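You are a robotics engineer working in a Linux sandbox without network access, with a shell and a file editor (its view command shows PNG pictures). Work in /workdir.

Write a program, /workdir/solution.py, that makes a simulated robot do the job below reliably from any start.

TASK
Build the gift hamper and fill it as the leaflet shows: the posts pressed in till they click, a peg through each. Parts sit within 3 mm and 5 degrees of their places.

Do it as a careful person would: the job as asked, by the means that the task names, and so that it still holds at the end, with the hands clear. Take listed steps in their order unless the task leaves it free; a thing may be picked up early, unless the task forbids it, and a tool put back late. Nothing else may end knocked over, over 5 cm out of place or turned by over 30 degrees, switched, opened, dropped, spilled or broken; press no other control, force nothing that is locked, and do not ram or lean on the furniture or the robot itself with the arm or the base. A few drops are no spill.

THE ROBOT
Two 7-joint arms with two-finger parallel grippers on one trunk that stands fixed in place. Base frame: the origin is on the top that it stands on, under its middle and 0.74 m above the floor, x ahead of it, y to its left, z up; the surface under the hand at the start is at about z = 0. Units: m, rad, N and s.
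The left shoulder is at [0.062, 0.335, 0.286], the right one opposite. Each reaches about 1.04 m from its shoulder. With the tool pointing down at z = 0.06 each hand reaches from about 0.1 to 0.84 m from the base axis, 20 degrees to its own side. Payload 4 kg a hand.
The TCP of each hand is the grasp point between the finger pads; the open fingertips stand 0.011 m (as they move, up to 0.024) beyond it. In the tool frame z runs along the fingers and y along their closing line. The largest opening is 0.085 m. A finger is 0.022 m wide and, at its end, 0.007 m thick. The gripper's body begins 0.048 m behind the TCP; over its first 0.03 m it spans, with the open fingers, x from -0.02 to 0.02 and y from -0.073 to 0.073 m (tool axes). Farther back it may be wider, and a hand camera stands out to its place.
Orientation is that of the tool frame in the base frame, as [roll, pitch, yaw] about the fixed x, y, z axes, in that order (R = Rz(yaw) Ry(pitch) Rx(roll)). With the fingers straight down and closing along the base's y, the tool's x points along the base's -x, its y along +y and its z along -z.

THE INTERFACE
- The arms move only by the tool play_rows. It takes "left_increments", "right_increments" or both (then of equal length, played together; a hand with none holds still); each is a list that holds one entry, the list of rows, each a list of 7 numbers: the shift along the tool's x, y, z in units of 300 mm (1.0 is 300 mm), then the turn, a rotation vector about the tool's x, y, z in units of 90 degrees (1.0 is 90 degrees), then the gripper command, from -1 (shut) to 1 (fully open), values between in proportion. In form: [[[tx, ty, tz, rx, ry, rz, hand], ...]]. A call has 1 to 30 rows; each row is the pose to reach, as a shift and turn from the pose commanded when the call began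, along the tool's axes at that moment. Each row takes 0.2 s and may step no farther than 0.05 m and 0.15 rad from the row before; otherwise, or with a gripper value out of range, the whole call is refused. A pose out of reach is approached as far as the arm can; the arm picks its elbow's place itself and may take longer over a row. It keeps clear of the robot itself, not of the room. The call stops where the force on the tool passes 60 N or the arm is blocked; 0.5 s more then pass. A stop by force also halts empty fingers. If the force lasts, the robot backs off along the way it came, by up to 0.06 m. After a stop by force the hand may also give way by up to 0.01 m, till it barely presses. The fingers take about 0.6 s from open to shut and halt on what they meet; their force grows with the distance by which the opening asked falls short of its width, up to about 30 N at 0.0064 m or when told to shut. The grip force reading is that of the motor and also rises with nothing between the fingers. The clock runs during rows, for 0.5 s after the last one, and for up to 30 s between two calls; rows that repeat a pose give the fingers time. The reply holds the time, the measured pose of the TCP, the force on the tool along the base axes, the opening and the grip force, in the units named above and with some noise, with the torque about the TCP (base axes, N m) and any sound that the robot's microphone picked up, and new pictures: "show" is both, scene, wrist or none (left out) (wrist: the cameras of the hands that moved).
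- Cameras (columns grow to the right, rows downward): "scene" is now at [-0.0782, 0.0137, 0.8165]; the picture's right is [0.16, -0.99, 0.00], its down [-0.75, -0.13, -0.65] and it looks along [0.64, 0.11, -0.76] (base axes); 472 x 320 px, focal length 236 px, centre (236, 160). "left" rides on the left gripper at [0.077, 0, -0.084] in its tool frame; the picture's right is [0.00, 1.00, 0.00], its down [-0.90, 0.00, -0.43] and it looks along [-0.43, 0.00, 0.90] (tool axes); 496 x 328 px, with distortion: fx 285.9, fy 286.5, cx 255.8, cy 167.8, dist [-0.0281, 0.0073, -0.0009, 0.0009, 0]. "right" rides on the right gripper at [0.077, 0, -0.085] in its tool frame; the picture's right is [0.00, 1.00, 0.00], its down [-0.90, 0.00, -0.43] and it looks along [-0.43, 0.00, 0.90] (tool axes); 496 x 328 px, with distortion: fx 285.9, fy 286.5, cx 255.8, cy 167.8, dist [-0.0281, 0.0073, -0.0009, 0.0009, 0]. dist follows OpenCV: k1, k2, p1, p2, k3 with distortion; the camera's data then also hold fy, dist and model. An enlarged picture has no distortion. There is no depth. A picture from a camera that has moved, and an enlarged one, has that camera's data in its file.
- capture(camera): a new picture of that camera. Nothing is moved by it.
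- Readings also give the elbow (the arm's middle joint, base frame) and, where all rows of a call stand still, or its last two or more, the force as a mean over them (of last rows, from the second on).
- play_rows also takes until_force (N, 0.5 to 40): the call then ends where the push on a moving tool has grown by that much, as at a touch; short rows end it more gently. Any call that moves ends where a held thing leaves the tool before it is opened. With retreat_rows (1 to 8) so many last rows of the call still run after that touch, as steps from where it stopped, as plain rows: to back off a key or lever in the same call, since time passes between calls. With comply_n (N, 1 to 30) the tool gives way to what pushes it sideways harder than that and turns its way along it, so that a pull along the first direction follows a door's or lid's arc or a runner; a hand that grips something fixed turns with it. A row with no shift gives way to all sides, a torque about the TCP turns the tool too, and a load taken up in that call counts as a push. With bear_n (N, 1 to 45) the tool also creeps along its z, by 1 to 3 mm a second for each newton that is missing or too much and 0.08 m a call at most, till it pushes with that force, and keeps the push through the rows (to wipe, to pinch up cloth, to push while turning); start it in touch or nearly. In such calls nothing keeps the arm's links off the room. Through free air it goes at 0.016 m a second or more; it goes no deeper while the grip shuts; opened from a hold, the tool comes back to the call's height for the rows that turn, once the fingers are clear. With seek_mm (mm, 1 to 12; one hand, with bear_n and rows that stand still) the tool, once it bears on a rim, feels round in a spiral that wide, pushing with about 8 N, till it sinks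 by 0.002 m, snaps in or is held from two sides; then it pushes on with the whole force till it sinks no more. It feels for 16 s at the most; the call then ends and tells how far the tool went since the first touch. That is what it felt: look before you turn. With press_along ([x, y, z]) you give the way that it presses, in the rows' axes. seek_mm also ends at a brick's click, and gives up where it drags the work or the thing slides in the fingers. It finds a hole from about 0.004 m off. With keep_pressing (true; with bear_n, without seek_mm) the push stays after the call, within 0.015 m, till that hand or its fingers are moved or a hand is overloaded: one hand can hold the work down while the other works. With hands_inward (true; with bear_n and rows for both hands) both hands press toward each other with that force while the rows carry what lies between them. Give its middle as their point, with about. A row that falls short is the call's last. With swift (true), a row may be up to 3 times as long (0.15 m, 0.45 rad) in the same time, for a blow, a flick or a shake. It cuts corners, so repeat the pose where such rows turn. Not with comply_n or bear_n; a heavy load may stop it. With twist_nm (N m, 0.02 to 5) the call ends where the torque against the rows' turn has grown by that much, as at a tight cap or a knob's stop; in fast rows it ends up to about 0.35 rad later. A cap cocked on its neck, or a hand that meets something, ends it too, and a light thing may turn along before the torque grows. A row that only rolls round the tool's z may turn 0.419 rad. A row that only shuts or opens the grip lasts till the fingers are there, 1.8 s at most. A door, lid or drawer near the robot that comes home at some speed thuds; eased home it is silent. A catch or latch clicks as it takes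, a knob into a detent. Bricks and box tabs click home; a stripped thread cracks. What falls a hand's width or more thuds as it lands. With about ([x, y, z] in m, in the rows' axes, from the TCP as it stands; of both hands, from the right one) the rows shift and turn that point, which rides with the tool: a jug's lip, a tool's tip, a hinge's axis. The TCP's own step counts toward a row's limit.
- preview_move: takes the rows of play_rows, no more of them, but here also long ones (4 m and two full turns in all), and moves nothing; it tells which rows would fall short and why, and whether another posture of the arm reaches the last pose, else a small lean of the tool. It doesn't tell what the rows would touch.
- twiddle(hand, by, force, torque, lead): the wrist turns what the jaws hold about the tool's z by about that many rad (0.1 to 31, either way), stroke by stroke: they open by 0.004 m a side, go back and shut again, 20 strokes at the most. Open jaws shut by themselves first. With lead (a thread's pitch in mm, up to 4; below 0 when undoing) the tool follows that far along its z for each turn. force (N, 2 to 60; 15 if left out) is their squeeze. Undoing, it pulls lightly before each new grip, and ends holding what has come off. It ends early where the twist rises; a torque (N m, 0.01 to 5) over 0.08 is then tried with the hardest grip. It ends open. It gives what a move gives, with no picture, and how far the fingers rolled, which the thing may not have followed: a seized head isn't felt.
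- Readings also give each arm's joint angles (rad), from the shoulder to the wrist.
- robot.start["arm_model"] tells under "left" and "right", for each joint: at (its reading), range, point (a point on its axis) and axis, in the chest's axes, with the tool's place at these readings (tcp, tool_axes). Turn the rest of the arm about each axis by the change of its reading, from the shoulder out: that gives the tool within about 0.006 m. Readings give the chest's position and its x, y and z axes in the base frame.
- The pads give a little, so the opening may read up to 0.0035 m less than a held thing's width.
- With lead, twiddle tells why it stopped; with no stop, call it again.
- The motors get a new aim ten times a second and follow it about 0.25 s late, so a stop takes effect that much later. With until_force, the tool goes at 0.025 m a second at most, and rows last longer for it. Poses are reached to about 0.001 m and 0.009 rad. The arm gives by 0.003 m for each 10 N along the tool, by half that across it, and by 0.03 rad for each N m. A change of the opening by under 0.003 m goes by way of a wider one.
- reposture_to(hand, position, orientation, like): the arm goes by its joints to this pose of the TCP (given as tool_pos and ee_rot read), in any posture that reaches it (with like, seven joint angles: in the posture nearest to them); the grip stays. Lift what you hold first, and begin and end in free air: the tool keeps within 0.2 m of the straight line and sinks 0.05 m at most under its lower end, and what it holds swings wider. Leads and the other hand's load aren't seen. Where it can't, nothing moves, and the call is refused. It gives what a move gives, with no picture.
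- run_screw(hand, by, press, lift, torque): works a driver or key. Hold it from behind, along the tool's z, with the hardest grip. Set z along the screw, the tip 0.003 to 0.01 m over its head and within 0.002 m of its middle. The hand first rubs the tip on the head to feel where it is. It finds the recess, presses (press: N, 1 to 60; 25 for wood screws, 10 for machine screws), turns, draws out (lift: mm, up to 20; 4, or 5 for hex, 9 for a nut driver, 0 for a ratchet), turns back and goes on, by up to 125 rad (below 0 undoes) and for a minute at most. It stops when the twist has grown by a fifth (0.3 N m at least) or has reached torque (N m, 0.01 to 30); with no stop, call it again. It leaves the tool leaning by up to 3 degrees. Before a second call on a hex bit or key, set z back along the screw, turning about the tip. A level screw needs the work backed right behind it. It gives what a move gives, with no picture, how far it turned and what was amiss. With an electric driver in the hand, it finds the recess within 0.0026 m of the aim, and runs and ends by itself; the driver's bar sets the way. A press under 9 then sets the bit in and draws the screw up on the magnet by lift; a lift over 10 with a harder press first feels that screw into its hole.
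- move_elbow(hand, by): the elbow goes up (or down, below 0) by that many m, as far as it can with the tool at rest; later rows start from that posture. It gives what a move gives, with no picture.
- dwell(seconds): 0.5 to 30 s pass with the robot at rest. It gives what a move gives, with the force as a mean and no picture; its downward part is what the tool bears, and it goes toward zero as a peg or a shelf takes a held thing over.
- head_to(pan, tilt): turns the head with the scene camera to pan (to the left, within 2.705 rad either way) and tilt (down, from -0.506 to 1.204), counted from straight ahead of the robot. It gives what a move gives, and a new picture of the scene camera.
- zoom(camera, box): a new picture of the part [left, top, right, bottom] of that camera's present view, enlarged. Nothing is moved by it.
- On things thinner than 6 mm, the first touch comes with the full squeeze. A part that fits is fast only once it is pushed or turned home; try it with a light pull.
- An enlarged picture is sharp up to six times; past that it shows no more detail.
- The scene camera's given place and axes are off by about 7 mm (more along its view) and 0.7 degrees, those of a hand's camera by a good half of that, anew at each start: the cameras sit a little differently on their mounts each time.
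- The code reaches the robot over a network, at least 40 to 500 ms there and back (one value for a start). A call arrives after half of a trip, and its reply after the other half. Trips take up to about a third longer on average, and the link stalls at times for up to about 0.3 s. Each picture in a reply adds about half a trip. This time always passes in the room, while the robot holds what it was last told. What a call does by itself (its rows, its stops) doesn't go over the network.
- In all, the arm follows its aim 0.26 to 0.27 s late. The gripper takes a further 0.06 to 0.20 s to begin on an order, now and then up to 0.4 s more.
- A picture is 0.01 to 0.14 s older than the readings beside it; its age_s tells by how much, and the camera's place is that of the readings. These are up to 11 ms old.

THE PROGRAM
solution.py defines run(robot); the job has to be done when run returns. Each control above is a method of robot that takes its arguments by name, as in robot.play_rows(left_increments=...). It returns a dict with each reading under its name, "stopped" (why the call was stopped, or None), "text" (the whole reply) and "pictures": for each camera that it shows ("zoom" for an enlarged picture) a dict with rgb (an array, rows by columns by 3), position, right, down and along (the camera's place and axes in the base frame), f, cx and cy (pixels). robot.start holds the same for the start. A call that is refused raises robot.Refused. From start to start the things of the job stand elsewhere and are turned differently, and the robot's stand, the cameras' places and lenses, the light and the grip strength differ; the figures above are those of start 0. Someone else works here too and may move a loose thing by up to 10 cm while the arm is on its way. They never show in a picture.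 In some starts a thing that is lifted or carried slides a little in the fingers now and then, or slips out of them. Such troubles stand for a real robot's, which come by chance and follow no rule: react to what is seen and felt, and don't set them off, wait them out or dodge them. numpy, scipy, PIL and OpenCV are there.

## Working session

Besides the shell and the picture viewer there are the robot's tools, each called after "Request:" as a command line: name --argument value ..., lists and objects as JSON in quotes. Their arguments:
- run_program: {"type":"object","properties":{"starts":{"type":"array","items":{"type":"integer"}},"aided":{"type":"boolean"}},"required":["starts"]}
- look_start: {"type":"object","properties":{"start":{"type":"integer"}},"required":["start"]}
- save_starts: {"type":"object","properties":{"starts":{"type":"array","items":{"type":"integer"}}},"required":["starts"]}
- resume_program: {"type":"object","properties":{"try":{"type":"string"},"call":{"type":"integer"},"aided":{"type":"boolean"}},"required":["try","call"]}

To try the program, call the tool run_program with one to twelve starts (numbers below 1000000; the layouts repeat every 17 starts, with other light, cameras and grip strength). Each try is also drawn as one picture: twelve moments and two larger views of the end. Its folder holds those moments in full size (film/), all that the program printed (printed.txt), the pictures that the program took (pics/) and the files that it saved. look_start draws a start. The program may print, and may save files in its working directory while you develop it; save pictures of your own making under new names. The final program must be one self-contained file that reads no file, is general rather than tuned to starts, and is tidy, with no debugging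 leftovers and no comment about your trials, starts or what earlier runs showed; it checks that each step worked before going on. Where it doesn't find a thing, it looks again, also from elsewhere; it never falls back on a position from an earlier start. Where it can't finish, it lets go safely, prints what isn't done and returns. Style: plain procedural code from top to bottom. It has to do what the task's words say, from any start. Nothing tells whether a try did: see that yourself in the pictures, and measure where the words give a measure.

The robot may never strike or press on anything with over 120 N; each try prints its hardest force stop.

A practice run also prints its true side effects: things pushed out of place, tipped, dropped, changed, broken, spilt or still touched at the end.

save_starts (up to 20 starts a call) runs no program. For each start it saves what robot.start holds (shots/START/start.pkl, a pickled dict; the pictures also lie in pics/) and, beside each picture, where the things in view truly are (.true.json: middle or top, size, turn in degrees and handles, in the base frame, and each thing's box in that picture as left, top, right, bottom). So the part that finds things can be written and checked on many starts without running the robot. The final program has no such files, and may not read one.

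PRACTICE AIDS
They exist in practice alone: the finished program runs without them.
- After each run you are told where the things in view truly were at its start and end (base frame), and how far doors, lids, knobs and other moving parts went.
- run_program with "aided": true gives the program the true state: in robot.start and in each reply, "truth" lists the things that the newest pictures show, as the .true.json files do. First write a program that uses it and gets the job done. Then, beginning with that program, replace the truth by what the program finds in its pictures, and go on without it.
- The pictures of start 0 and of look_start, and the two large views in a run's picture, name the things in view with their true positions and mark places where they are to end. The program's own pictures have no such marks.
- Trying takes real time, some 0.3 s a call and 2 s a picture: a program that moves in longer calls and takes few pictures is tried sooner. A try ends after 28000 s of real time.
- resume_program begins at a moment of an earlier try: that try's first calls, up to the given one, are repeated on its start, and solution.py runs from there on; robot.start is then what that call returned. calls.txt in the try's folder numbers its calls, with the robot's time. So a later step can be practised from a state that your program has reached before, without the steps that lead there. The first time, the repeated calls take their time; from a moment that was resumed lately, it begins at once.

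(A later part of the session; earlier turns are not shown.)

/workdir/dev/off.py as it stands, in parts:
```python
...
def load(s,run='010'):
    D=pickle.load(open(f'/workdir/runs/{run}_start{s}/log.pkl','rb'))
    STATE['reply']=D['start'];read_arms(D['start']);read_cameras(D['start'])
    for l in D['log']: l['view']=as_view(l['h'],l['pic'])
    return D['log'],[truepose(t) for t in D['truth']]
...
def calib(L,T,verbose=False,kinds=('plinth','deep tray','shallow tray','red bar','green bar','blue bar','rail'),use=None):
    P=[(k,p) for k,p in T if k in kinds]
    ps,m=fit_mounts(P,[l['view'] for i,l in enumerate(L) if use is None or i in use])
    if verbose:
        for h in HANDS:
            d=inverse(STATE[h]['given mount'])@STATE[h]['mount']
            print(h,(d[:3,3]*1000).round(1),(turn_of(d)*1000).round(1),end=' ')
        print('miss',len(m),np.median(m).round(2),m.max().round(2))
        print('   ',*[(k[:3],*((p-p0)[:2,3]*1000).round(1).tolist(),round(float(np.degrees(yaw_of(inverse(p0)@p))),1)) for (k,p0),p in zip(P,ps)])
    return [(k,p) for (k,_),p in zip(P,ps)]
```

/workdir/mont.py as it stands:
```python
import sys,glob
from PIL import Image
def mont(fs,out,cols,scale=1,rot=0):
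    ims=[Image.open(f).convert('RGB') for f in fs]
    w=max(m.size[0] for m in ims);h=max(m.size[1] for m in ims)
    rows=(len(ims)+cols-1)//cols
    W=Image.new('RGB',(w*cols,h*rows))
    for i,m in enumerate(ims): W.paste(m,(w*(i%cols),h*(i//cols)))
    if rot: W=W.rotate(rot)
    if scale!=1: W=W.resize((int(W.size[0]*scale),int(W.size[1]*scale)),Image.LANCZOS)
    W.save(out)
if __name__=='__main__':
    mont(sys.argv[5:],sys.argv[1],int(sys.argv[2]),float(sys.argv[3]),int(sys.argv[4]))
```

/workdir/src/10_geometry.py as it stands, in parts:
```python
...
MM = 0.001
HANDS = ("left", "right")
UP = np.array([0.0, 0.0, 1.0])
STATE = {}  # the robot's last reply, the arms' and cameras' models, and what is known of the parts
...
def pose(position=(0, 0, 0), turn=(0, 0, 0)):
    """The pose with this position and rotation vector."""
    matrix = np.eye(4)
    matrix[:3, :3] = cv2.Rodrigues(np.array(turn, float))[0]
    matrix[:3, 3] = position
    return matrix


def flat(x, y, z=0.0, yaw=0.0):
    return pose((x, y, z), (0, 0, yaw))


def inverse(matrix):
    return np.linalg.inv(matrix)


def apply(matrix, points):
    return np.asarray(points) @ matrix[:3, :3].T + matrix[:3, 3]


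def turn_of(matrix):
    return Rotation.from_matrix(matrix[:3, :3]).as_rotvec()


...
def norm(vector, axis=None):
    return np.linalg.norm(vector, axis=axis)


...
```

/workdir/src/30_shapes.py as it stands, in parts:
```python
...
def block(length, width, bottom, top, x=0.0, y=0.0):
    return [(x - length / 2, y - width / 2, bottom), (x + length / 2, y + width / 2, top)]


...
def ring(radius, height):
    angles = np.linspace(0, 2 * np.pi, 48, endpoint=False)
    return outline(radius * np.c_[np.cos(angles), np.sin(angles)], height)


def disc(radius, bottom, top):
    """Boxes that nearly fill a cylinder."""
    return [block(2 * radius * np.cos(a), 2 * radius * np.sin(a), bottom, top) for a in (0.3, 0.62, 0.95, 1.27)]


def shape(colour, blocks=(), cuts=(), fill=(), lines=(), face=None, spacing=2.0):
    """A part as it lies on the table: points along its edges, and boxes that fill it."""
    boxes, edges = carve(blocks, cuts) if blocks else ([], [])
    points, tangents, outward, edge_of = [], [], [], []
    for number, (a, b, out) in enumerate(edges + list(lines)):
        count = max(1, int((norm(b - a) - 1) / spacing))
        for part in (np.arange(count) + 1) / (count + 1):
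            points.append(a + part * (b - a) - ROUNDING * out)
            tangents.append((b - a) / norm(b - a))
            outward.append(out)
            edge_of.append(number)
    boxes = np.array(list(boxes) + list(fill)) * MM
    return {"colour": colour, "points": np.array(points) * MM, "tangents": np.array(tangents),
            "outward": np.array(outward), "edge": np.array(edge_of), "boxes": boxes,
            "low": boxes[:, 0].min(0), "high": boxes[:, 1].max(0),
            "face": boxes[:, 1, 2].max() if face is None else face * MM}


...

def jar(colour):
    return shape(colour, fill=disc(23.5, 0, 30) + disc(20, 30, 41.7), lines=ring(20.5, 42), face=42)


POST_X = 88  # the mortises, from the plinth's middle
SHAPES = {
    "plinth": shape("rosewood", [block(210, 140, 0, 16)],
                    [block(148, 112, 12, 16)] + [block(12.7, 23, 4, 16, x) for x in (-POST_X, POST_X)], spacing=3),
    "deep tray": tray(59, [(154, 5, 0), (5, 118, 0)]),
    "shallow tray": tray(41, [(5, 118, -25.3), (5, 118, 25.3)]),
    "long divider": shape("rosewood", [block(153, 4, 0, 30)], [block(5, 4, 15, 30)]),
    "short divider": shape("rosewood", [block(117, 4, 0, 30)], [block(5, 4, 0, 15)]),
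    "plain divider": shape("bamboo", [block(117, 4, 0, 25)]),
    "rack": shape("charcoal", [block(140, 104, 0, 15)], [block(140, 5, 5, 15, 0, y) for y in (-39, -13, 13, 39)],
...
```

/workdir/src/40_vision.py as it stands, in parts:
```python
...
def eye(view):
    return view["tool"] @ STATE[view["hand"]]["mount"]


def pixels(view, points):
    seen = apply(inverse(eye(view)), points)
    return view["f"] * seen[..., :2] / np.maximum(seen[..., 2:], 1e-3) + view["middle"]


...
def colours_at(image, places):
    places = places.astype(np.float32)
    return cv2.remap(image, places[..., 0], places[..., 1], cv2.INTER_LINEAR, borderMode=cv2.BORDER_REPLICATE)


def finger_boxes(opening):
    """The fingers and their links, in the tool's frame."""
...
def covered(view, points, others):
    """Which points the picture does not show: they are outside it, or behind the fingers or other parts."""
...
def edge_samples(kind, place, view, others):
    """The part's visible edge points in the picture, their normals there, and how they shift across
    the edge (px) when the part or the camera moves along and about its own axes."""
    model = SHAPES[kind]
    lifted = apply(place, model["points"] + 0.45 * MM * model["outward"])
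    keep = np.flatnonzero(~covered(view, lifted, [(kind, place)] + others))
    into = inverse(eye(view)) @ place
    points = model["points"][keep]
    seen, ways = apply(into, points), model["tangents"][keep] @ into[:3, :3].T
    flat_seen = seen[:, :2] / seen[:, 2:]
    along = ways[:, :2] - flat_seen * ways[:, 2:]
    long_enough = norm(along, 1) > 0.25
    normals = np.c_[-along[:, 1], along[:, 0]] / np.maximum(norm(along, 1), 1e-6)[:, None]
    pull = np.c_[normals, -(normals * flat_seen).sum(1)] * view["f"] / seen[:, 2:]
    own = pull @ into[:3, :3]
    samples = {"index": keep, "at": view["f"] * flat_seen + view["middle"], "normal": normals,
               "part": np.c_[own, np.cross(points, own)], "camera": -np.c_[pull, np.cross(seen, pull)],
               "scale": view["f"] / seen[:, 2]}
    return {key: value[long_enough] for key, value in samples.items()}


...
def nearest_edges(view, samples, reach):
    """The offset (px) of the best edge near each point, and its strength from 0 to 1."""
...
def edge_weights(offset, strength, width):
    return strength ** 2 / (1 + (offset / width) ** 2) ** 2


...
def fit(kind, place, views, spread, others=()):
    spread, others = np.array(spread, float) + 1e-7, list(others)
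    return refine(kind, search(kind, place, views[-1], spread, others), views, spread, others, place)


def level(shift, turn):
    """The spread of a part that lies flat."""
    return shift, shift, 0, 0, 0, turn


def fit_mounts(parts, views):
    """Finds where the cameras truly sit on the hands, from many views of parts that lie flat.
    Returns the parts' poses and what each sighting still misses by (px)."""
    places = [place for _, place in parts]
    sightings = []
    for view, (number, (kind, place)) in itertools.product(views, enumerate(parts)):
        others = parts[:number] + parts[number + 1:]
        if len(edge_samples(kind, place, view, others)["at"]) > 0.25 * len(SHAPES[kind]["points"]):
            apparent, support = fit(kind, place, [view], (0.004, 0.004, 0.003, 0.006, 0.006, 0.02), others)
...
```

```bash
cd /workdir && cat > src/50_finding.py <<'E'


# ---------------------------------------------------------------- finding parts in a picture

# Colours as (log red/green, log blue/green, log brightness), less those of the mat.
TINTS = (("mat", 0, 0, -0.1), ("rosewood", 0.49, -0.03, -0.35), ("bamboo", 0.34, -0.2, 0.15), ("red", 1.05, 0.03, -0.25),
         ("red", 0.68, 0.08, 0.25), ("yellow", 0.36, -0.75, 0.2), ("green", -0.16, -0.27, -0.15),
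         ("blue", -0.13, 0.39, -0.2), ("charcoal", 0.18, 0.18, -0.85), ("white", 0.22, 0.08, 0.6))
BENCH = np.array([[0.33, -0.47], [0.88, 0.76]])  # the corners of the region that is searched
CELL = 2 * MM


def tints(image):
    logs = np.log(cv2.GaussianBlur(image, (0, 0), 0.7) + 6)
    return np.dstack([logs[..., 0] - logs[..., 1], logs[..., 2] - logs[..., 1], logs.mean(2)])


def read_mat(view):
    tint = tints(view["image"])
    STATE[view["hand"]]["mat"] = np.median(tint[(tint[..., 0] < -0.08) & (tint[..., 2] > 3.8)], 0)


def share(view, colour):
    """How surely each pixel has this colour."""
    if "shares" not in view:
        tint = tints(view["image"]) - STATE[view["hand"]]["mat"]
        far = np.array([(((tint - t[1:]) / (0.1, 0.1, 0.4)) ** 2).sum(2) for t in TINTS], np.float32)
        likely = np.exp(0.5 * (far.min(0) - far))
        view["shares"] = likely / likely.sum(0)
    return view["shares"][[t[0] == colour for t in TINTS]].sum(0)


def colour_match(kind, place, view, others):
    """The share of the part's visible surface that has its colour; labels and glare count for neither."""
    points = apply(place, SHAPES[kind]["skin"])
    places = pixels(view, points[~covered(view, points, others)])[None]
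    if not places.size:
        return 0.0
    own, white = (colours_at(share(view, colour), places).sum() for colour in (SHAPES[kind]["colour"], "white"))
    return (own + 0.1 * white) / (places.shape[1] - 0.8 * white + 1)


def corners(low, high):
    return np.array(list(itertools.product(*zip(low, high))))


def finger_mask(view):
    mask = np.zeros(view["image"].shape[:2], np.uint8)
    for box in finger_boxes(view["opening"]):
        hull = cv2.convexHull(pixels(view, apply(view["tool"], corners(*box))).astype(np.int32))
        cv2.fillConvexPoly(mask, hull, 1)
    return mask.astype(np.float32)


def plan_view(view, layers, height, middle, yaw, reach):
    """The layers as they would look from straight above, if all lay at this height; also the plan's pose."""
    frame = flat(*middle, height, yaw) @ flat(-reach, -reach)
    into = inverse(eye(view)) @ frame
    lens = np.array([[view["f"], 0, view["middle"][0]], [0, view["f"], view["middle"][1]], [0, 0, 1]])
    size = int(2 * reach / CELL)
    return cv2.warpPerspective(layers, lens @ (into[:3, [0, 1, 3]] * (CELL, CELL, 1)), (size, size),
                               flags=cv2.INTER_LINEAR | cv2.WARP_INVERSE_MAP), frame


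def likely_places(kind, rest, view, middle, reach, count):
    """The poses near the middle where an oblong of the part's size and colour stands out best."""
    model = SHAPES[kind]
    bounds = apply(rest, corners(model["low"], model["high"]))
    length, width = np.rint(np.ptp(bounds, axis=0)[:2] / CELL).astype(int) | 1
    height = model["face"] + rest[2, 3] if rest[2, 2] > 0.9 else bounds[:, 2].max()
    clear = 1 - finger_mask(view)
    grey = np.log(cv2.GaussianBlur(view["image"].mean(2), (0, 0), 0.7) + 6)
    own = share(view, model["colour"])
    layers = np.dstack([clear, clear * own, clear * share(view, "white"), grey])
    found = []
    for yaw in np.arange(0, np.pi, max(0.07, 6 / length) if length != width else np.pi):
        plan, frame = plan_view(view, layers, height, middle, yaw, reach + length * CELL / 2)
        inner, outer = (cv2.boxFilter(plan, -1, (length + more, width + more), normalize=False) for more in (0, 6))
        merit = inner[..., 1] / (inner[..., 0] - 0.6 * inner[..., 2] + 0.1 * length * width)
        merit -= 0.6 * (outer - inner)[..., 1] / ((outer - inner)[..., 0] + 10)
        for axis, along, across in ((0, length, width), (1, width, length)):
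            edge = np.minimum(1, 8 * np.abs(np.gradient(plan[..., 3], axis=axis))
                              + 3 * np.abs(np.gradient(plan[..., 1], axis=axis))) * (plan[..., 0] > 0.99)
            edge = cv2.blur(edge, (along, 1) if axis == 0 else (1, along))
            merit += 0.2 * (np.roll(edge, across // 2, axis) + np.roll(edge, -(across // 2), axis))
        merit *= inner[..., 0] > 0.6 * length * width
        for row, column in np.argwhere((merit > 0.55) & (merit == cv2.dilate(merit, np.ones((9, 9))))):
            spot = apply(frame, (column * CELL, row * CELL, 0))[:2]
            if norm(spot - middle) < reach and (spot > BENCH[0]).all() and (spot < BENCH[1]).all():
                found.append((merit[row, column], *spot, yaw))
    best = []
    for merit, x, y, yaw in sorted(found, reverse=True):
        if len(best) < count and all(np.hypot(x - b[0], y - b[1]) > 0.012 or abs(np.sin(yaw - b[2])) > 0.3 for b in best):
            best.append((x, y, yaw))
    return [flat(x, y, 0, yaw) @ rest for x, y, yaw in best]
E
python3 - <<'E'
import re
p='/workdir/src/30_shapes.py';s=open(p).read()
s=s.replace('''    return {"colour": colour, "points"''','''    inside = np.random.default_rng(0).uniform(boxes[:, 0].min(0), boxes[:, 1].max(0), (4000, 1, 3))
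    inside = inside[((inside > boxes[:, 0]) & (inside < boxes[:, 1])).all(2).any(1), 0]
    return {"colour": colour, "skin": inside[:150], "points"''')
s=s.replace('''def jar(colour):
    return shape(colour, fill=disc(23.5, 0, 30) + disc(20, 30, 41.7), lines=ring(20.5, 42), face=42)
''','''def jar(colour):
    model = shape(colour, fill=disc(23.5, 0, 30) + disc(20, 30, 41.7), lines=ring(20.5, 42), face=42)
    return {**model, "skin": model["skin"] * (0.75, 0.75, 0) + 0.042 * UP}


def finger_pads():
    """The sharp edges of the open fingers' pads, in the tool's frame."""
    lines = (((10.8, 49.5, -25), (10.8, 49.5, 5)), ((10.8, 44.37, -25), (10.8, 44.37, 5)),
             ((10.8, 44.7, -26.2), (10.8, 49.2, -26.2)), ((-11.2, 42.85, -20), (-11.2, 42.85, 6)),
             ((-7, 42.85, 11.3), (7, 42.85, 11.3)))
    return shape("charcoal", fill=[block(20, 20, -90, -80)], spacing=1,
                 lines=[np.array([a, b, (0, 0, 0)]) * (1, side, 1) for a, b in lines for side in (-1, 1)])
''')
s=s.replace('''SHAPES = {
''','''SHAPES = {
    "pads": finger_pads(),
''')
open(p,'w').write(s)
p='/workdir/src/40_vision.py';s=open(p).read()
s=s.replace('''    keep = np.flatnonzero(~covered(view, lifted, [(kind, place)] + others))
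''','''    keep = np.flatnonzero(~covered(view, lifted, [(kind, place)] + others) | (kind == "pads"))
''')
open(p,'w').write(s)
E
cat > dev/t5.py <<'E'
exec(open('dev/off.py').read())
import sys
KINDS=['plinth','deep tray','shallow tray','lid','rack','dark jar','pale jar','red bar','green bar','blue bar','post','rail','peg']
for s in map(int,sys.argv[1:]):
    L,T=load(s);calib(L,T);V=[l['view'] for l in L[:4]]
    read_mat(V[0]);read_mat(V[1]);t0=time.time();print('start',s)
    for k in KINDS:
        out=[]
        for v in V:
            e=eye(v);mid=(e[:3,3]-e[:3,2]*e[2,3]/e[2,2])[:2]
            for p in likely_places(k,np.eye(4),v,mid,0.3,5):
                p,su=fit(k,p,[v],level(.005,.06))
                d=min([norm((p-q)[:2,3]) for kk,q in T if kk==k]+[9])
                out.append((su*colour_match(k,p,v,[]),su,d,p))
        out.sort(key=lambda o:-o[0])
        print(' ',k,len(out),' '.join(f"{a:.2f}/{su:.2f}"+(f"[{d*1000:.0f}]" if d<.02 else f"({p[0,3]:.2f},{p[1,3]:.2f})") for a,su,d,p in out[:8]))
    print(time.time()-t0)
E
python3 dev/t5.py 0 4
```

```text
start 0
  plinth 18 0.85/0.94[1] 0.83/0.92[1] 0.83/0.92[1] 0.46/0.61(0.52,0.10) 0.45/0.58(0.51,0.16) 0.45/0.59(0.52,0.10) 0.28/0.43(0.52,0.05) 0.27/0.47(0.50,0.18)
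  deep tray 20 0.78/0.83[1] 0.77/0.81[0] 0.44/0.47(0.49,-0.09) 0.40/0.47(0.49,-0.10) 0.40/0.49(0.47,0.39) 0.35/0.42(0.49,-0.09) 0.29/0.44(0.51,0.36) 0.29/0.44(0.51,0.36)
  shallow tray 20 0.89/0.94[1] 0.79/0.83[1] 0.49/0.53(0.49,0.37) 0.48/0.51(0.49,0.37) 0.41/0.45[2] 0.41/0.44(0.48,0.37) 0.40/0.43(0.48,0.37) 0.40/0.49(0.46,0.38)
  lid 20 0.92/0.97[1] 0.79/0.87(0.48,-0.08) 0.77/0.85(0.48,-0.10) 0.77/0.83(0.49,0.37) 0.74/0.78(0.48,-0.10) 0.74/0.80(0.47,0.39) 0.72/0.75(0.47,-0.10) 0.72/0.77(0.49,0.37)
  rack 10 0.33/0.55(0.69,0.09) 0.33/0.55(0.69,0.09) 0.30/0.58(0.72,0.09) 0.29/0.54(0.72,0.09) 0.28/0.44(0.69,0.09) 0.26/0.41(0.69,0.09) 0.17/0.38(0.66,0.09) 0.16/0.37(0.66,0.09)
  dark jar 14 0.81/0.81[1] 0.77/0.77[1] 0.75/0.75[0] 0.68/0.69[1] 0.44/0.56(0.70,0.57) 0.44/0.46(0.70,0.59) 0.31/0.39(0.70,0.51) 0.30/0.39(0.70,0.52)
  pale jar 16 0.85/0.86[1] 0.82/0.82[1] 0.66/0.66[0] 0.62/0.62[0] 0.54/0.55[2] 0.18/0.18(0.43,-0.43) 0.17/0.17(0.42,-0.43) 0.16/0.17(0.50,-0.43)
  red bar 14 0.60/0.68[0] 0.60/0.68[0] 0.34/0.56[19] 0.26/0.40(0.82,0.45) 0.18/0.31[11] 0.14/0.23(0.81,0.42) 0.12/0.20(0.82,0.44) 0.10/0.26(0.69,0.34)
  green bar 14 0.53/0.76[1] 0.24/0.32[7] 0.13/0.27[17] 0.12/0.23[3] 0.11/0.22[6] 0.00/0.43(0.70,0.11) 0.00/0.64(0.70,0.09) 0.00/0.63(0.70,0.09)
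  blue bar 14 0.79/0.93[0] 0.79/0.93[0] 0.77/0.92[0] 0.35/0.45[4] 0.33/0.57(0.64,0.43) 0.23/0.34[10] 0.21/0.36[17] 0.19/0.34[10]
  post 20 0.83/0.95(0.62,-0.11) 0.81/0.92(0.62,-0.11) 0.72/0.81(0.71,-0.10) 0.69/0.76(0.71,-0.10) 0.60/0.72(0.80,0.05) 0.57/0.67(0.80,0.05) 0.56/0.66(0.79,0.07) 0.55/0.64(0.80,0.06)
  rail 20 0.76/0.88[1] 0.74/0.85[1] 0.47/0.53(0.56,0.13) 0.45/0.50(0.56,0.13) 0.40/0.55(0.62,-0.13) 0.38/0.52(0.62,-0.12) 0.36/0.51(0.62,-0.10) 0.27/0.38(0.71,-0.11)
  peg 20 0.76/0.80[1] 0.70/0.74(0.76,-0.24) 0.64/0.68(0.40,0.42) 0.57/0.60[1] 0.56/0.59(0.54,-0.02) 0.52/0.56(0.76,-0.24) 0.51/0.56(0.51,0.46) 0.48/0.52(0.42,-0.16)
28.634660482406616
start 4
  plinth 15 0.69/0.77[1] 0.67/0.76[1] 0.65/0.78[1] 0.33/0.49(0.56,0.13) 0.32/0.50(0.56,0.13) 0.23/0.37(0.56,0.09) 0.21/0.37(0.58,0.13) 0.17/0.34(0.61,0.13)
  deep tray 20 0.88/0.93[1] 0.53/0.58(0.51,-0.07) 0.43/0.53(0.47,0.34) 0.41/0.55(0.51,-0.09) 0.40/0.50(0.50,-0.06) 0.33/0.36[3] 0.32/0.43(0.49,-0.08) 0.29/0.43(0.46,0.30)
  shallow tray 20 0.85/0.89[1] 0.81/0.86[1] 0.62/0.66(0.44,0.32) 0.59/0.63(0.44,0.32) 0.57/0.63(0.50,-0.05) 0.36/0.44(0.46,0.34) 0.34/0.43(0.49,-0.09) 0.32/0.47(0.48,0.31)
  lid 20 0.93/0.96[1] 0.76/0.80(0.51,-0.07) 0.76/0.80(0.52,-0.06) 0.71/0.76(0.50,-0.08) 0.70/0.76(0.50,-0.08) 0.70/0.75(0.45,0.32) 0.67/0.75(0.50,-0.03) 0.63/0.67(0.45,0.32)
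  rack 10 0.38/0.73(0.74,0.11) 0.38/0.76(0.74,0.11) 0.25/0.56(0.77,0.11) 0.24/0.54(0.77,0.11) 0.21/0.54(0.71,0.11) 0.20/0.50(0.71,0.11) 0.12/0.30(0.73,0.13) 0.09/0.28(0.71,0.13)
  dark jar 11 0.77/0.77[0] 0.48/0.54[2] 0.46/0.48(0.69,0.44) 0.44/0.46(0.69,0.43) 0.36/0.47(0.75,0.40) 0.31/0.59(0.74,0.42) 0.00/0.40(0.75,0.17) 0.00/0.33(0.73,0.07)
  pale jar 16 0.87/0.87[0] 0.85/0.86[1] 0.82/0.83[1] 0.59/0.59[2] 0.13/0.17(0.63,-0.43) 0.12/0.15(0.67,-0.43) 0.12/0.15(0.68,-0.43) 0.12/0.83[2]
  red bar 15 0.86/0.96[0] 0.81/0.92[0] 0.35/0.43[4] 0.33/0.41[4] 0.30/0.40[5] 0.27/0.57(0.69,0.44) 0.25/0.34[7] 0.15/0.43(0.70,0.46)
  green bar 15 0.62/0.79[1] 0.61/0.78[1] 0.40/0.49[3] 0.24/0.38[3] 0.20/0.33[16] 0.18/0.33(0.79,0.51) 0.16/0.23[14] 0.12/0.31(0.80,0.47)
  blue bar 15 0.73/0.84[1] 0.31/0.41[4] 0.23/0.34[3] 0.15/0.30[1] 0.10/0.29(0.58,0.56) 0.09/0.23(0.58,0.56) 0.07/0.14(0.60,0.56) 0.01/0.74(0.37,-0.01)
  post 15 0.84/0.94(0.63,-0.10) 0.83/0.91(0.69,-0.10) 0.76/0.90(0.63,-0.10) 0.76/0.87(0.68,-0.10) 0.53/0.60(0.77,-0.10) 0.53/0.62(0.77,-0.09) 0.49/0.55(0.77,-0.08) 0.46/0.52(0.77,-0.11)
  rail 17 0.85/0.93[0] 0.85/0.93[0] 0.85/0.93[0] 0.74/0.84[0] 0.73/0.83[0] 0.61/0.74[14] 0.42/0.56(0.78,-0.07) 0.42/0.55(0.53,0.18)
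  peg 20 0.75/0.78[1] 0.73/0.75[0] 0.64/0.68(0.54,-0.16) 0.57/0.60(0.51,0.24) 0.52/0.58(0.53,0.35) 0.51/0.55(0.55,-0.14) 0.49/0.54(0.44,-0.13) 0.47/0.52(0.36,0.38)
28.94626498222351
```

```bash
cd /workdir && ls runs/007_start0/pics/*.png | tr '\n' ' '; python3 mont.py pics/a.png 4 0.9 0 $(ls runs/007_start0/pics/*.png | grep -v 000_ | head -20)
```

```text
runs/007_start0/pics/000_left.png runs/007_start0/pics/000_right.png runs/007_start0/pics/000_scene.png runs/007_start0/pics/004_zoom.png runs/007_start0/pics/005_zoom.png runs/007_start0/pics/006_zoom.png runs/007_start0/pics/009_zoom.png runs/007_start0/pics/010_zoom.png runs/007_start0/pics/011_zoom.png runs/007_start0/pics/013_zoom.png runs/007_start0/pics/014_zoom.png runs/007_start0/pics/017_zoom.png runs/007_start0/pics/018_zoom.png runs/007_start0/pics/020_zoom.png runs/007_start0/pics/021_zoom.png runs/007_start0/pics/022_zoom.png runs/007_start0/pics/025_zoom.png runs/007_start0/pics/027_zoom.png runs/007_start0/pics/033_zoom.png runs/007_start0/pics/035_zoom.png runs/007_start0/pics/038_zoom.png runs/007_start0/pics/040_zoom.png runs/007_start0/pics/043_zoom.png runs/007_start0/pics/045_zoom.png 
```

View /workdir/pics/a.png

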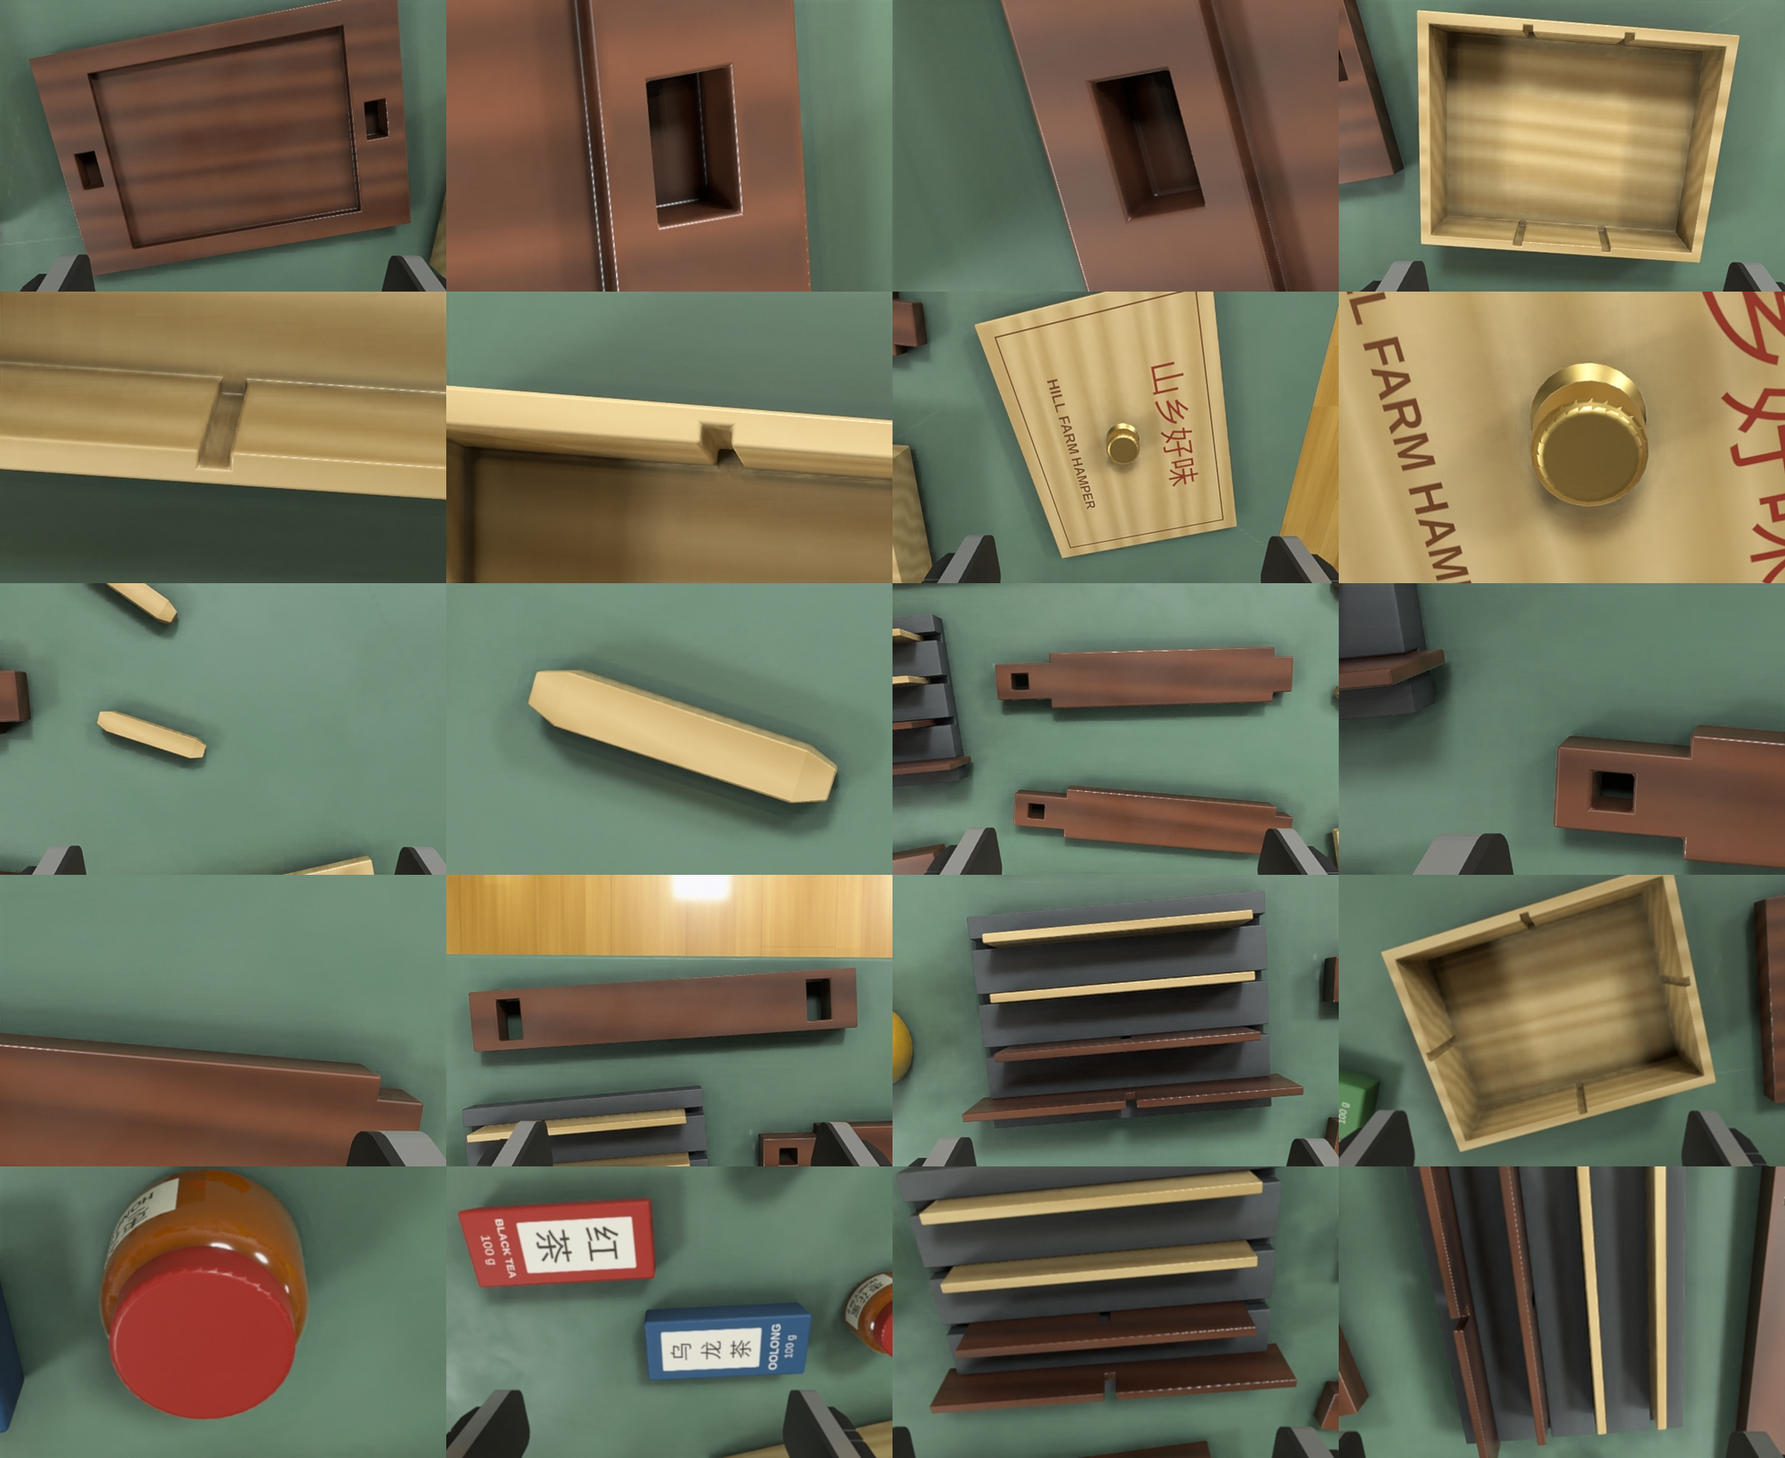

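```bash
cd /workdir && cat runs/007_start0/pics/004_zoom.json; echo; head -c 1500 runs/007_start0/calls.txt; python3 - <<'E'
import pickle
D=pickle.load(open('/workdir/runs/007_start0/log.pkl','rb'))
print(type(D), D.keys() if isinstance(D,dict) else len(D))
L=D['log'] if isinstance(D,dict) else D
print(L[0].keys() if isinstance(L[0],dict) else [type(x) for x in L[0]])
for l in L: print({k:v for k,v in l.items() if isinstance(v,(str,float,int))},end=' ')
E
```

```text
{"position": [0.5522, 0.1254, 0.2541], "right": [-0.0006, -1.0, -0.0017], "down": [-0.9692, 0.0001, 0.2464], "along": [-0.2464, 0.0017, -0.9692], "f": 430.8, "cx": 249.6, "cy": 194.3, "age_s": 0.053}
1 10.3 s reposture_to
2 11.7 s play_rows
3 12.0 s zoom
4 12.5 s zoom
5 13.0 s zoom
6 15.4 s play_rows
7 15.7 s zoom
8 16.2 s zoom
9 16.7 s zoom
10 18.9 s play_rows
11 19.2 s zoom
12 19.7 s zoom
13 21.5 s play_rows
14 21.8 s zoom
15 22.3 s zoom
16 24.5 s play_rows
17 24.8 s zoom
18 25.3 s zoom
19 25.8 s zoom
20 27.8 s play_rows
21 28.2 s zoom
22 29.9 s play_rows
23 30.2 s zoom
24 33.7 s play_rows
25 42.6 s reposture_to
26 44.3 s play_rows
27 44.6 s zoom
28 47.2 s play_rows
29 47.5 s zoom
30 49.3 s play_rows
31 49.6 s zoom
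32 52.8 s play_rows
33 53.2 s zoom
34 56.8 s play_rows
35 57.1 s zoom
36 60.9 s play_rows
37 61.2 s zoom
<class 'list'> 21
dict_keys(['tag', 'h', 'pic', 'pos', 'rot', 'truth'])
{'tag': '', 'h': 'right'} {'tag': '', 'h': 'right'} {'tag': '', 'h': 'right'} {'tag': '', 'h': 'right'} {'tag': '', 'h': 'right'} {'tag': '', 'h': 'right'} {'tag': '', 'h': 'right'} {'tag': '', 'h': 'right'} {'tag': '', 'h': 'right'} {'tag': '', 'h': 'right'} {'tag': '', 'h': 'right'} {'tag': '', 'h': 'right'} {'tag': '', 'h': 'right'} {'tag': '', 'h': 'right'} {'tag': '', 'h': 'right'} {'tag': '', 'h': 'left'} {'tag': '', 'h': 'left'} {'tag': '', 'h': 'left'} {'tag': '', 'h': 'left'} {'tag': '', 'h': 'left'} {'tag': '', 'h': 'left'} 
```

```bash
cd /workdir && python3 - <<'E'
p='/workdir/src/40_vision.py';s=open(p).read()
i=s.index('def fit_mounts')
s=s[:i]+'''def seat_camera(view):
    """Shifts the camera on its hand till the open fingers show where they should."""
    pads, support = fit("pads", view["tool"], [view], (0.005, 0.005, 0.005, 0, 0, 0.008))
    if support > 0.6:
        STATE[view["hand"]]["mount"] = inverse(pads) @ eye(view)


def fit_mounts(parts, views):
    """Finds where the cameras truly sit on the hands, from views of the fingers and of parts that lie flat."""
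    places = [place for _, place in parts] + [view["tool"] for view in views]
    sightings = []
    for count, view in enumerate(views):
        for number, (kind, place) in [*enumerate(parts), (len(parts) + count, ("pads", view["tool"]))]:
            others = parts[:number] + parts[number + 1:]
            if len(edge_samples(kind, place, view, others)["at"]) > 0.25 * len(SHAPES[kind]["points"]):
                spread = np.array((0.004, 0.004, 0.002, 0.006, 0.006, 0.02)) * (0.2 if kind == "pads" else 1)
                apparent, support = fit(kind, place, [view], spread, others)
                samples = edge_samples(kind, apparent, view, others)
                if support > 0.55:
                    offset, strength = nearest_edges(view, samples, 2)
                    sightings.append((view, number, SHAPES[kind]["points"][samples["index"]], samples["normal"],
                                      samples["at"] + offset[:, None] * samples["normal"],
                                      edge_weights(offset, strength, 0.9) * (3 if kind == "pads" else 1)))
    spread = np.r_[np.tile(np.repeat((0.005, 0.008), 3), 2), np.tile(level(0.02, 0.1), len(parts)),
                   np.zeros(6 * len(views))] + 1e-7
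    for step in range(12):
        matrix, right = np.eye(len(spread)), np.zeros(len(spread))
        for number, hand in enumerate(HANDS):
            off = inverse(STATE[hand]["mount"]) @ STATE[hand]["given mount"]
            right[6 * number:6 * number + 6] = np.r_[off[:3, 3], turn_of(off)] / spread[:6]
        for view, number, points, normals, found, weight in sightings:
            into = inverse(eye(view)) @ places[number]
            seen = apply(into, points)
            miss = ((found - pixels(view, apply(places[number], points))) * normals).sum(1)
            pull = np.c_[normals, -(normals * seen[:, :2]).sum(1) / seen[:, 2]] * view["f"] / seen[:, 2:]
            own = pull @ into[:3, :3]
            which = np.r_[6 * HANDS.index(view["hand"]) + np.arange(6), 12 + 6 * number + np.arange(6)]
            shift = np.c_[-pull, -np.cross(seen, pull), own, np.cross(points, own)] * spread[which]
            if step > 2:
                weight = weight / (1 + (miss / 0.7) ** 2) / (1 + np.average(miss ** 2, weights=weight) / 0.64)
            matrix[np.ix_(which, which)] += shift.T @ (shift * weight[:, None])
            right[which] += shift.T @ (miss * weight)
        changes = [pose(c[:3], c[3:]) for c in (np.linalg.solve(matrix, right) * spread).reshape(-1, 6)]
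        for hand, change in zip(HANDS, changes):
            STATE[hand]["mount"] = STATE[hand]["mount"] @ change
        places = [place @ change for place, change in zip(places, changes[2:])]
    return places[:len(parts)]
'''
open(p,'w').write(s)
p='/workdir/dev/off.py';s=open(p).read()
s=s.replace("    ps,m=fit_mounts","    seat_camera(L[0]['view']);seat_camera(L[1]['view']);read_mat(L[0]['view']);read_mat(L[1]['view'])\n    ps=fit_mounts").replace("        print('miss',len(m),np.median(m).round(2),m.max().round(2))\n","        print()\n")
open(p,'w').write(s)
E
cat > dev/t6.py <<'E'
exec(open('dev/off.py').read())
for s in (0,1,2,4,7,8,9,11,13,14):
    for use in (None,range(4)):
        L,T=load(s);calib(L,T,True,use=use)
E
python3 dev/t6.py
```

```text
left [4.  3.2 4.2] [-3.2  2.9 -1.3] right [-4.9 -1.9  6.6] [-4.5  4.3 -6.2] 
    ('pli', -0.6, 0.5, 0.5) ('dee', -0.1, 0.1, 0.5) ('sha', -0.6, 0.8, 0.2) ('red', -0.4, -0.0, 0.4) ('gre', -0.3, 1.2, 0.4) ('blu', -0.2, 0.5, 0.2) ('rai', 0.1, 1.2, 0.1)
left [3.9 3.1 4.2] [-2.9  3.3 -1.7] right [-4.9 -1.9  6.6] [-3.9  4.5 -5.9] 
    ('pli', 0.0, 0.4, 0.4) ('dee', -0.4, -0.1, 0.5) ('sha', 0.2, 0.6, 0.2) ('red', -0.3, -0.1, 0.4) ('gre', -0.2, 0.5, 0.6) ('blu', -0.0, 0.2, 0.0) ('rai', 0.5, 1.1, 0.2)
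left [-0.  -4.5  0.9] [-0.5 -1.5 -8.8] right [ 0.6  0.4 -0.6] [-5.  -5.5 -1.1] 
    ('pli', 0.2, 0.5, -0.1) ('dee', 0.2, 0.1, -0.0) ('sha', 0.4, 1.2, 0.3) ('red', -0.2, -0.4, -0.2) ('gre', -0.1, -0.1, 0.2) ('blu', -0.0, -0.3, 0.4) ('rai', 0.7, 1.6, 0.3)
left [ 0.  -4.5  1. ] [ 0.5 -2.2 -8.7] right [ 0.6  0.4 -0.6] [-4.6 -5.6 -0.6] 
    ('pli', 0.4, 0.6, -0.2) ('dee', 0.8, 0.4, 0.1) ('sha', 0.7, 1.3, 0.2) ('red', 0.2, -0.1, -0.2) ('gre', 0.2, -0.6, 1.1) ('blu', 0.3, -0.0, 0.4) ('rai', 0.7, 1.1, 0.3)
left [ 1.  -2.1 -4.2] [ 3.7 -8.4 11.7] right [-0.7  0.4  9.8] [ 4.3 10.6  7.4] 
    ('pli', -1.1, 0.9, -0.3) ('dee', 0.6, 0.4, 0.3) ('sha', -0.8, 0.5, 0.2) ('red', -0.2, 0.6, -0.4) ('gre', 0.6, 0.2, 0.4) ('blu', 0.2, 1.4, 0.4) ('rai', -0.9, 0.9, -0.3)
left [ 1.  -2.2 -4.2] [ 3.  -8.3 11.4] right [-0.8  0.4  9.8] [ 4.9 10.8  6.7] 
    ('pli', -0.7, 0.7, -0.3) ('dee', -0.4, 0.6, 0.4) ('sha', -0.2, 0.4, 0.2) ('red', -0.5, 0.6, -0.4) ('gre', -0.6, 0.3, 0.7) ('blu', -0.2, 1.4, 0.3) ('rai', -0.5, 1.0, -0.2)
left [ 0.3  1.6 -0.1] [ 4.7 -1.8  1.3] right [-4.4 -1.6  7.8] [ -1.7   3.2 -10.9] 
    ('pli', 0.8, -0.7, -0.1) ('dee', -0.3, -0.7, 0.4) ('sha', 1.3, -0.4, -0.4) ('red', 0.0, -0.3, 0.4) ('gre', 0.2, -0.7, 0.7) ('blu', -0.1, -0.6, -0.2) ('rai', 0.3, -0.3, 0.4)
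left [ 0.2  1.6 -0.2] [ 5.5 -1.2  2.2] right [-4.5 -1.6  7.8] [ -1.3   4.1 -10.8] 
    ('pli', 0.7, -1.2, -0.1) ('dee', 0.2, -0.9, 0.4) ('sha', 0.7, -0.9, -0.4) ('red', 0.4, -0.6, 0.4) ('gre', 0.6, -1.1, 0.6) ('blu', 0.4, -1.0, -0.2) ('rai', 0.1, -1.0, 0.4)
left [0.9 1.7 8.9] [-1.5 -0.4  2.6] right [-1.7  4.5  3.6] [ 0.9 -3.9  2.5] 
    ('pli', -0.3, -0.4, -0.5) ('dee', 0.0, -0.5, -0.2) ('sha', -0.9, -0.4, -0.6) ('red', 0.4, -0.6, -0.3) ('gre', 0.8, 0.1, -0.6) ('blu', 0.7, -0.8, -0.0) ('rai', -1.6, -0.8, 0.3)
left [0.7 1.6 8.9] [-1.9  0.8  1.2] right [-1.9  4.6  3.6] [ 3.1 -3.5  1.3] 
    ('pli', 0.2, -0.8, -0.3) ('dee', -0.2, -0.9, -0.1) ('sha', 0.3, -0.5, -0.4) ('red', 0.1, -0.8, -0.2) ('gre', 0.3, -0.5, -0.3) ('blu', 0.4, -1.1, 0.0) ('rai', -0.2, -0.7, 0.3)
left [-2.4  1.4 -0.7] [ 4.5  9.3 -0.8] right [ 1.2  4.4 -4.7] [ 0.8  7.4 -4.3] 
    ('pli', -1.1, -1.1, 0.1) ('dee', -0.5, 0.6, 0.3) ('sha', -1.8, -1.4, 0.3) ('red', -0.2, -0.1, -0.1) ('gre', 0.1, 0.6, -0.2) ('blu', -1.0, -0.3, -0.2) ('rai', -1.5, -0.9, -0.5)
left [-2.4  1.3 -0.7] [ 3.6  9.5 -1.6] right [ 1.1  4.4 -4.7] [ 1.5  7.7 -4.1] 
    ('pli', -0.7, -0.9, 0.2) ('dee', -1.1, 0.4, 0.3) ('sha', -1.4, -1.2, 0.2) ('red', -0.7, -0.2, -0.1) ('gre', -0.4, 0.3, 0.0) ('blu', -1.3, -0.2, -0.2) ('rai', -1.0, -0.7, -0.4)
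left [ 4.9  1.4 -1. ] [6.1 7.6 1.1] right [-3.5  2.2 10.4] [-1.7 -4.4  2.2] 
    ('pli', 0.1, 0.5, 0.1) ('dee', -0.2, -0.2, 0.1) ('sha', -0.3, 1.3, 0.3) ('red', -0.6, -0.0, -0.1) ('gre', -0.4, 0.7, 0.5) ('blu', -0.3, 0.6, 0.1)
left [ 4.9  1.4 -1. ] [6.4 7.3 1.4] right [-3.6  2.2 10.4] [-1.4 -4.1  1.2] 
    ('pli', 0.0, 0.2, 0.1) ('dee', -0.3, 0.2, 0.1) ('sha', -0.3, 1.1, 0.3) ('red', -0.4, 0.1, -0.1) ('gre', -0.5, 0.4, 0.4) ('blu', -0.1, 0.6, 0.1)
left [-0.5 -0.3  3. ] [ 0.5 -4.5  4.1] right [1.  2.4 2.4] [3.  0.6 6.5] 
    ('pli', -0.3, -1.0, -0.2) ('dee', 0.2, -0.5, 0.0) ('sha', -0.1, -1.3, -0.1) ('red', -0.0, -0.6, 0.4) ('gre', 0.4, 0.5, 0.5) ('blu', 0.5, -0.3, -0.4) ('rai', -0.8, -1.4, 0.3)
left [-0.9 -0.3  3. ] [ 1.  -1.6  2.4] right [0.8 2.6 2.4] [5.4 2.4 6.5] 
    ('pli', 0.7, -1.9, -0.1) ('dee', 0.3, -1.7, 0.1) ('sha', 1.0, -1.7, -0.1) ('red', 0.1, -1.4, 0.6) ('gre', 0.7, -0.8, 0.4) ('blu', 0.6, -1.8, -0.3) ('rai', 0.4, -1.9, 0.3)
left [ 2.9 -2.5 -5.9] [-0.6 -0.5  1. ] right [-3.3 -0.3 -0.5] [-1.3 -4.5  1.6] 
    ('pli', 0.1, 0.0, 0.6) ('dee', -0.5, 0.8, 0.2) ('sha', 1.1, -0.4, 0.6) ('red', -0.4, 0.4, 0.2) ('gre', 0.2, 0.7, 0.4) ('blu', -0.1, -0.2, -0.1) ('rai', 0.8, 0.0, -0.1)
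left [ 3.1 -2.3 -5.9] [ 2.7 -1.7  1.5] right [-3.2 -0.1 -0.6] [ 1.6 -4.8  2.9] 
    ('pli', 1.1, 0.3, 0.4) ('dee', 0.8, 1.3, 0.1) ('sha', 1.3, -0.0, 0.5) ('red', 0.9, 0.8, 0.0) ('gre', 1.2, 1.0, 0.4) ('blu', 1.3, 0.3, -0.0) ('rai', 1.6, 0.2, -0.2)
left [-2.1 -1.   3.2] [ 0.1 -1.3 -1. ] right [2.5 1.1 4.1] [-7.9  6.9  8.8] 
    ('pli', -0.4, 0.8, 0.3) ('dee', -0.8, -0.2, 0.1) ('sha', -0.3, 1.6, 0.2) ('red', -0.1, -0.2, 0.6) ('gre', -0.3, -0.4, 0.0) ('blu', -0.2, 0.1, 0.1) ('rai', -0.4, 1.0, 0.3)
left [-1.9 -1.   3.2] [ 0.1 -2.7 -1.1] right [2.5 1.1 4.1] [-7.7  6.8  9. ] 
    ('pli', -0.2, 0.6, 0.3) ('dee', -0.9, 0.7, 0.2) ('sha', -0.1, 1.3, 0.1) ('red', -0.0, 0.2, 0.5) ('gre', -0.4, 0.4, -0.1) ('blu', -0.1, 0.7, 0.1) ('rai', -0.4, 0.7, 0.4)
```

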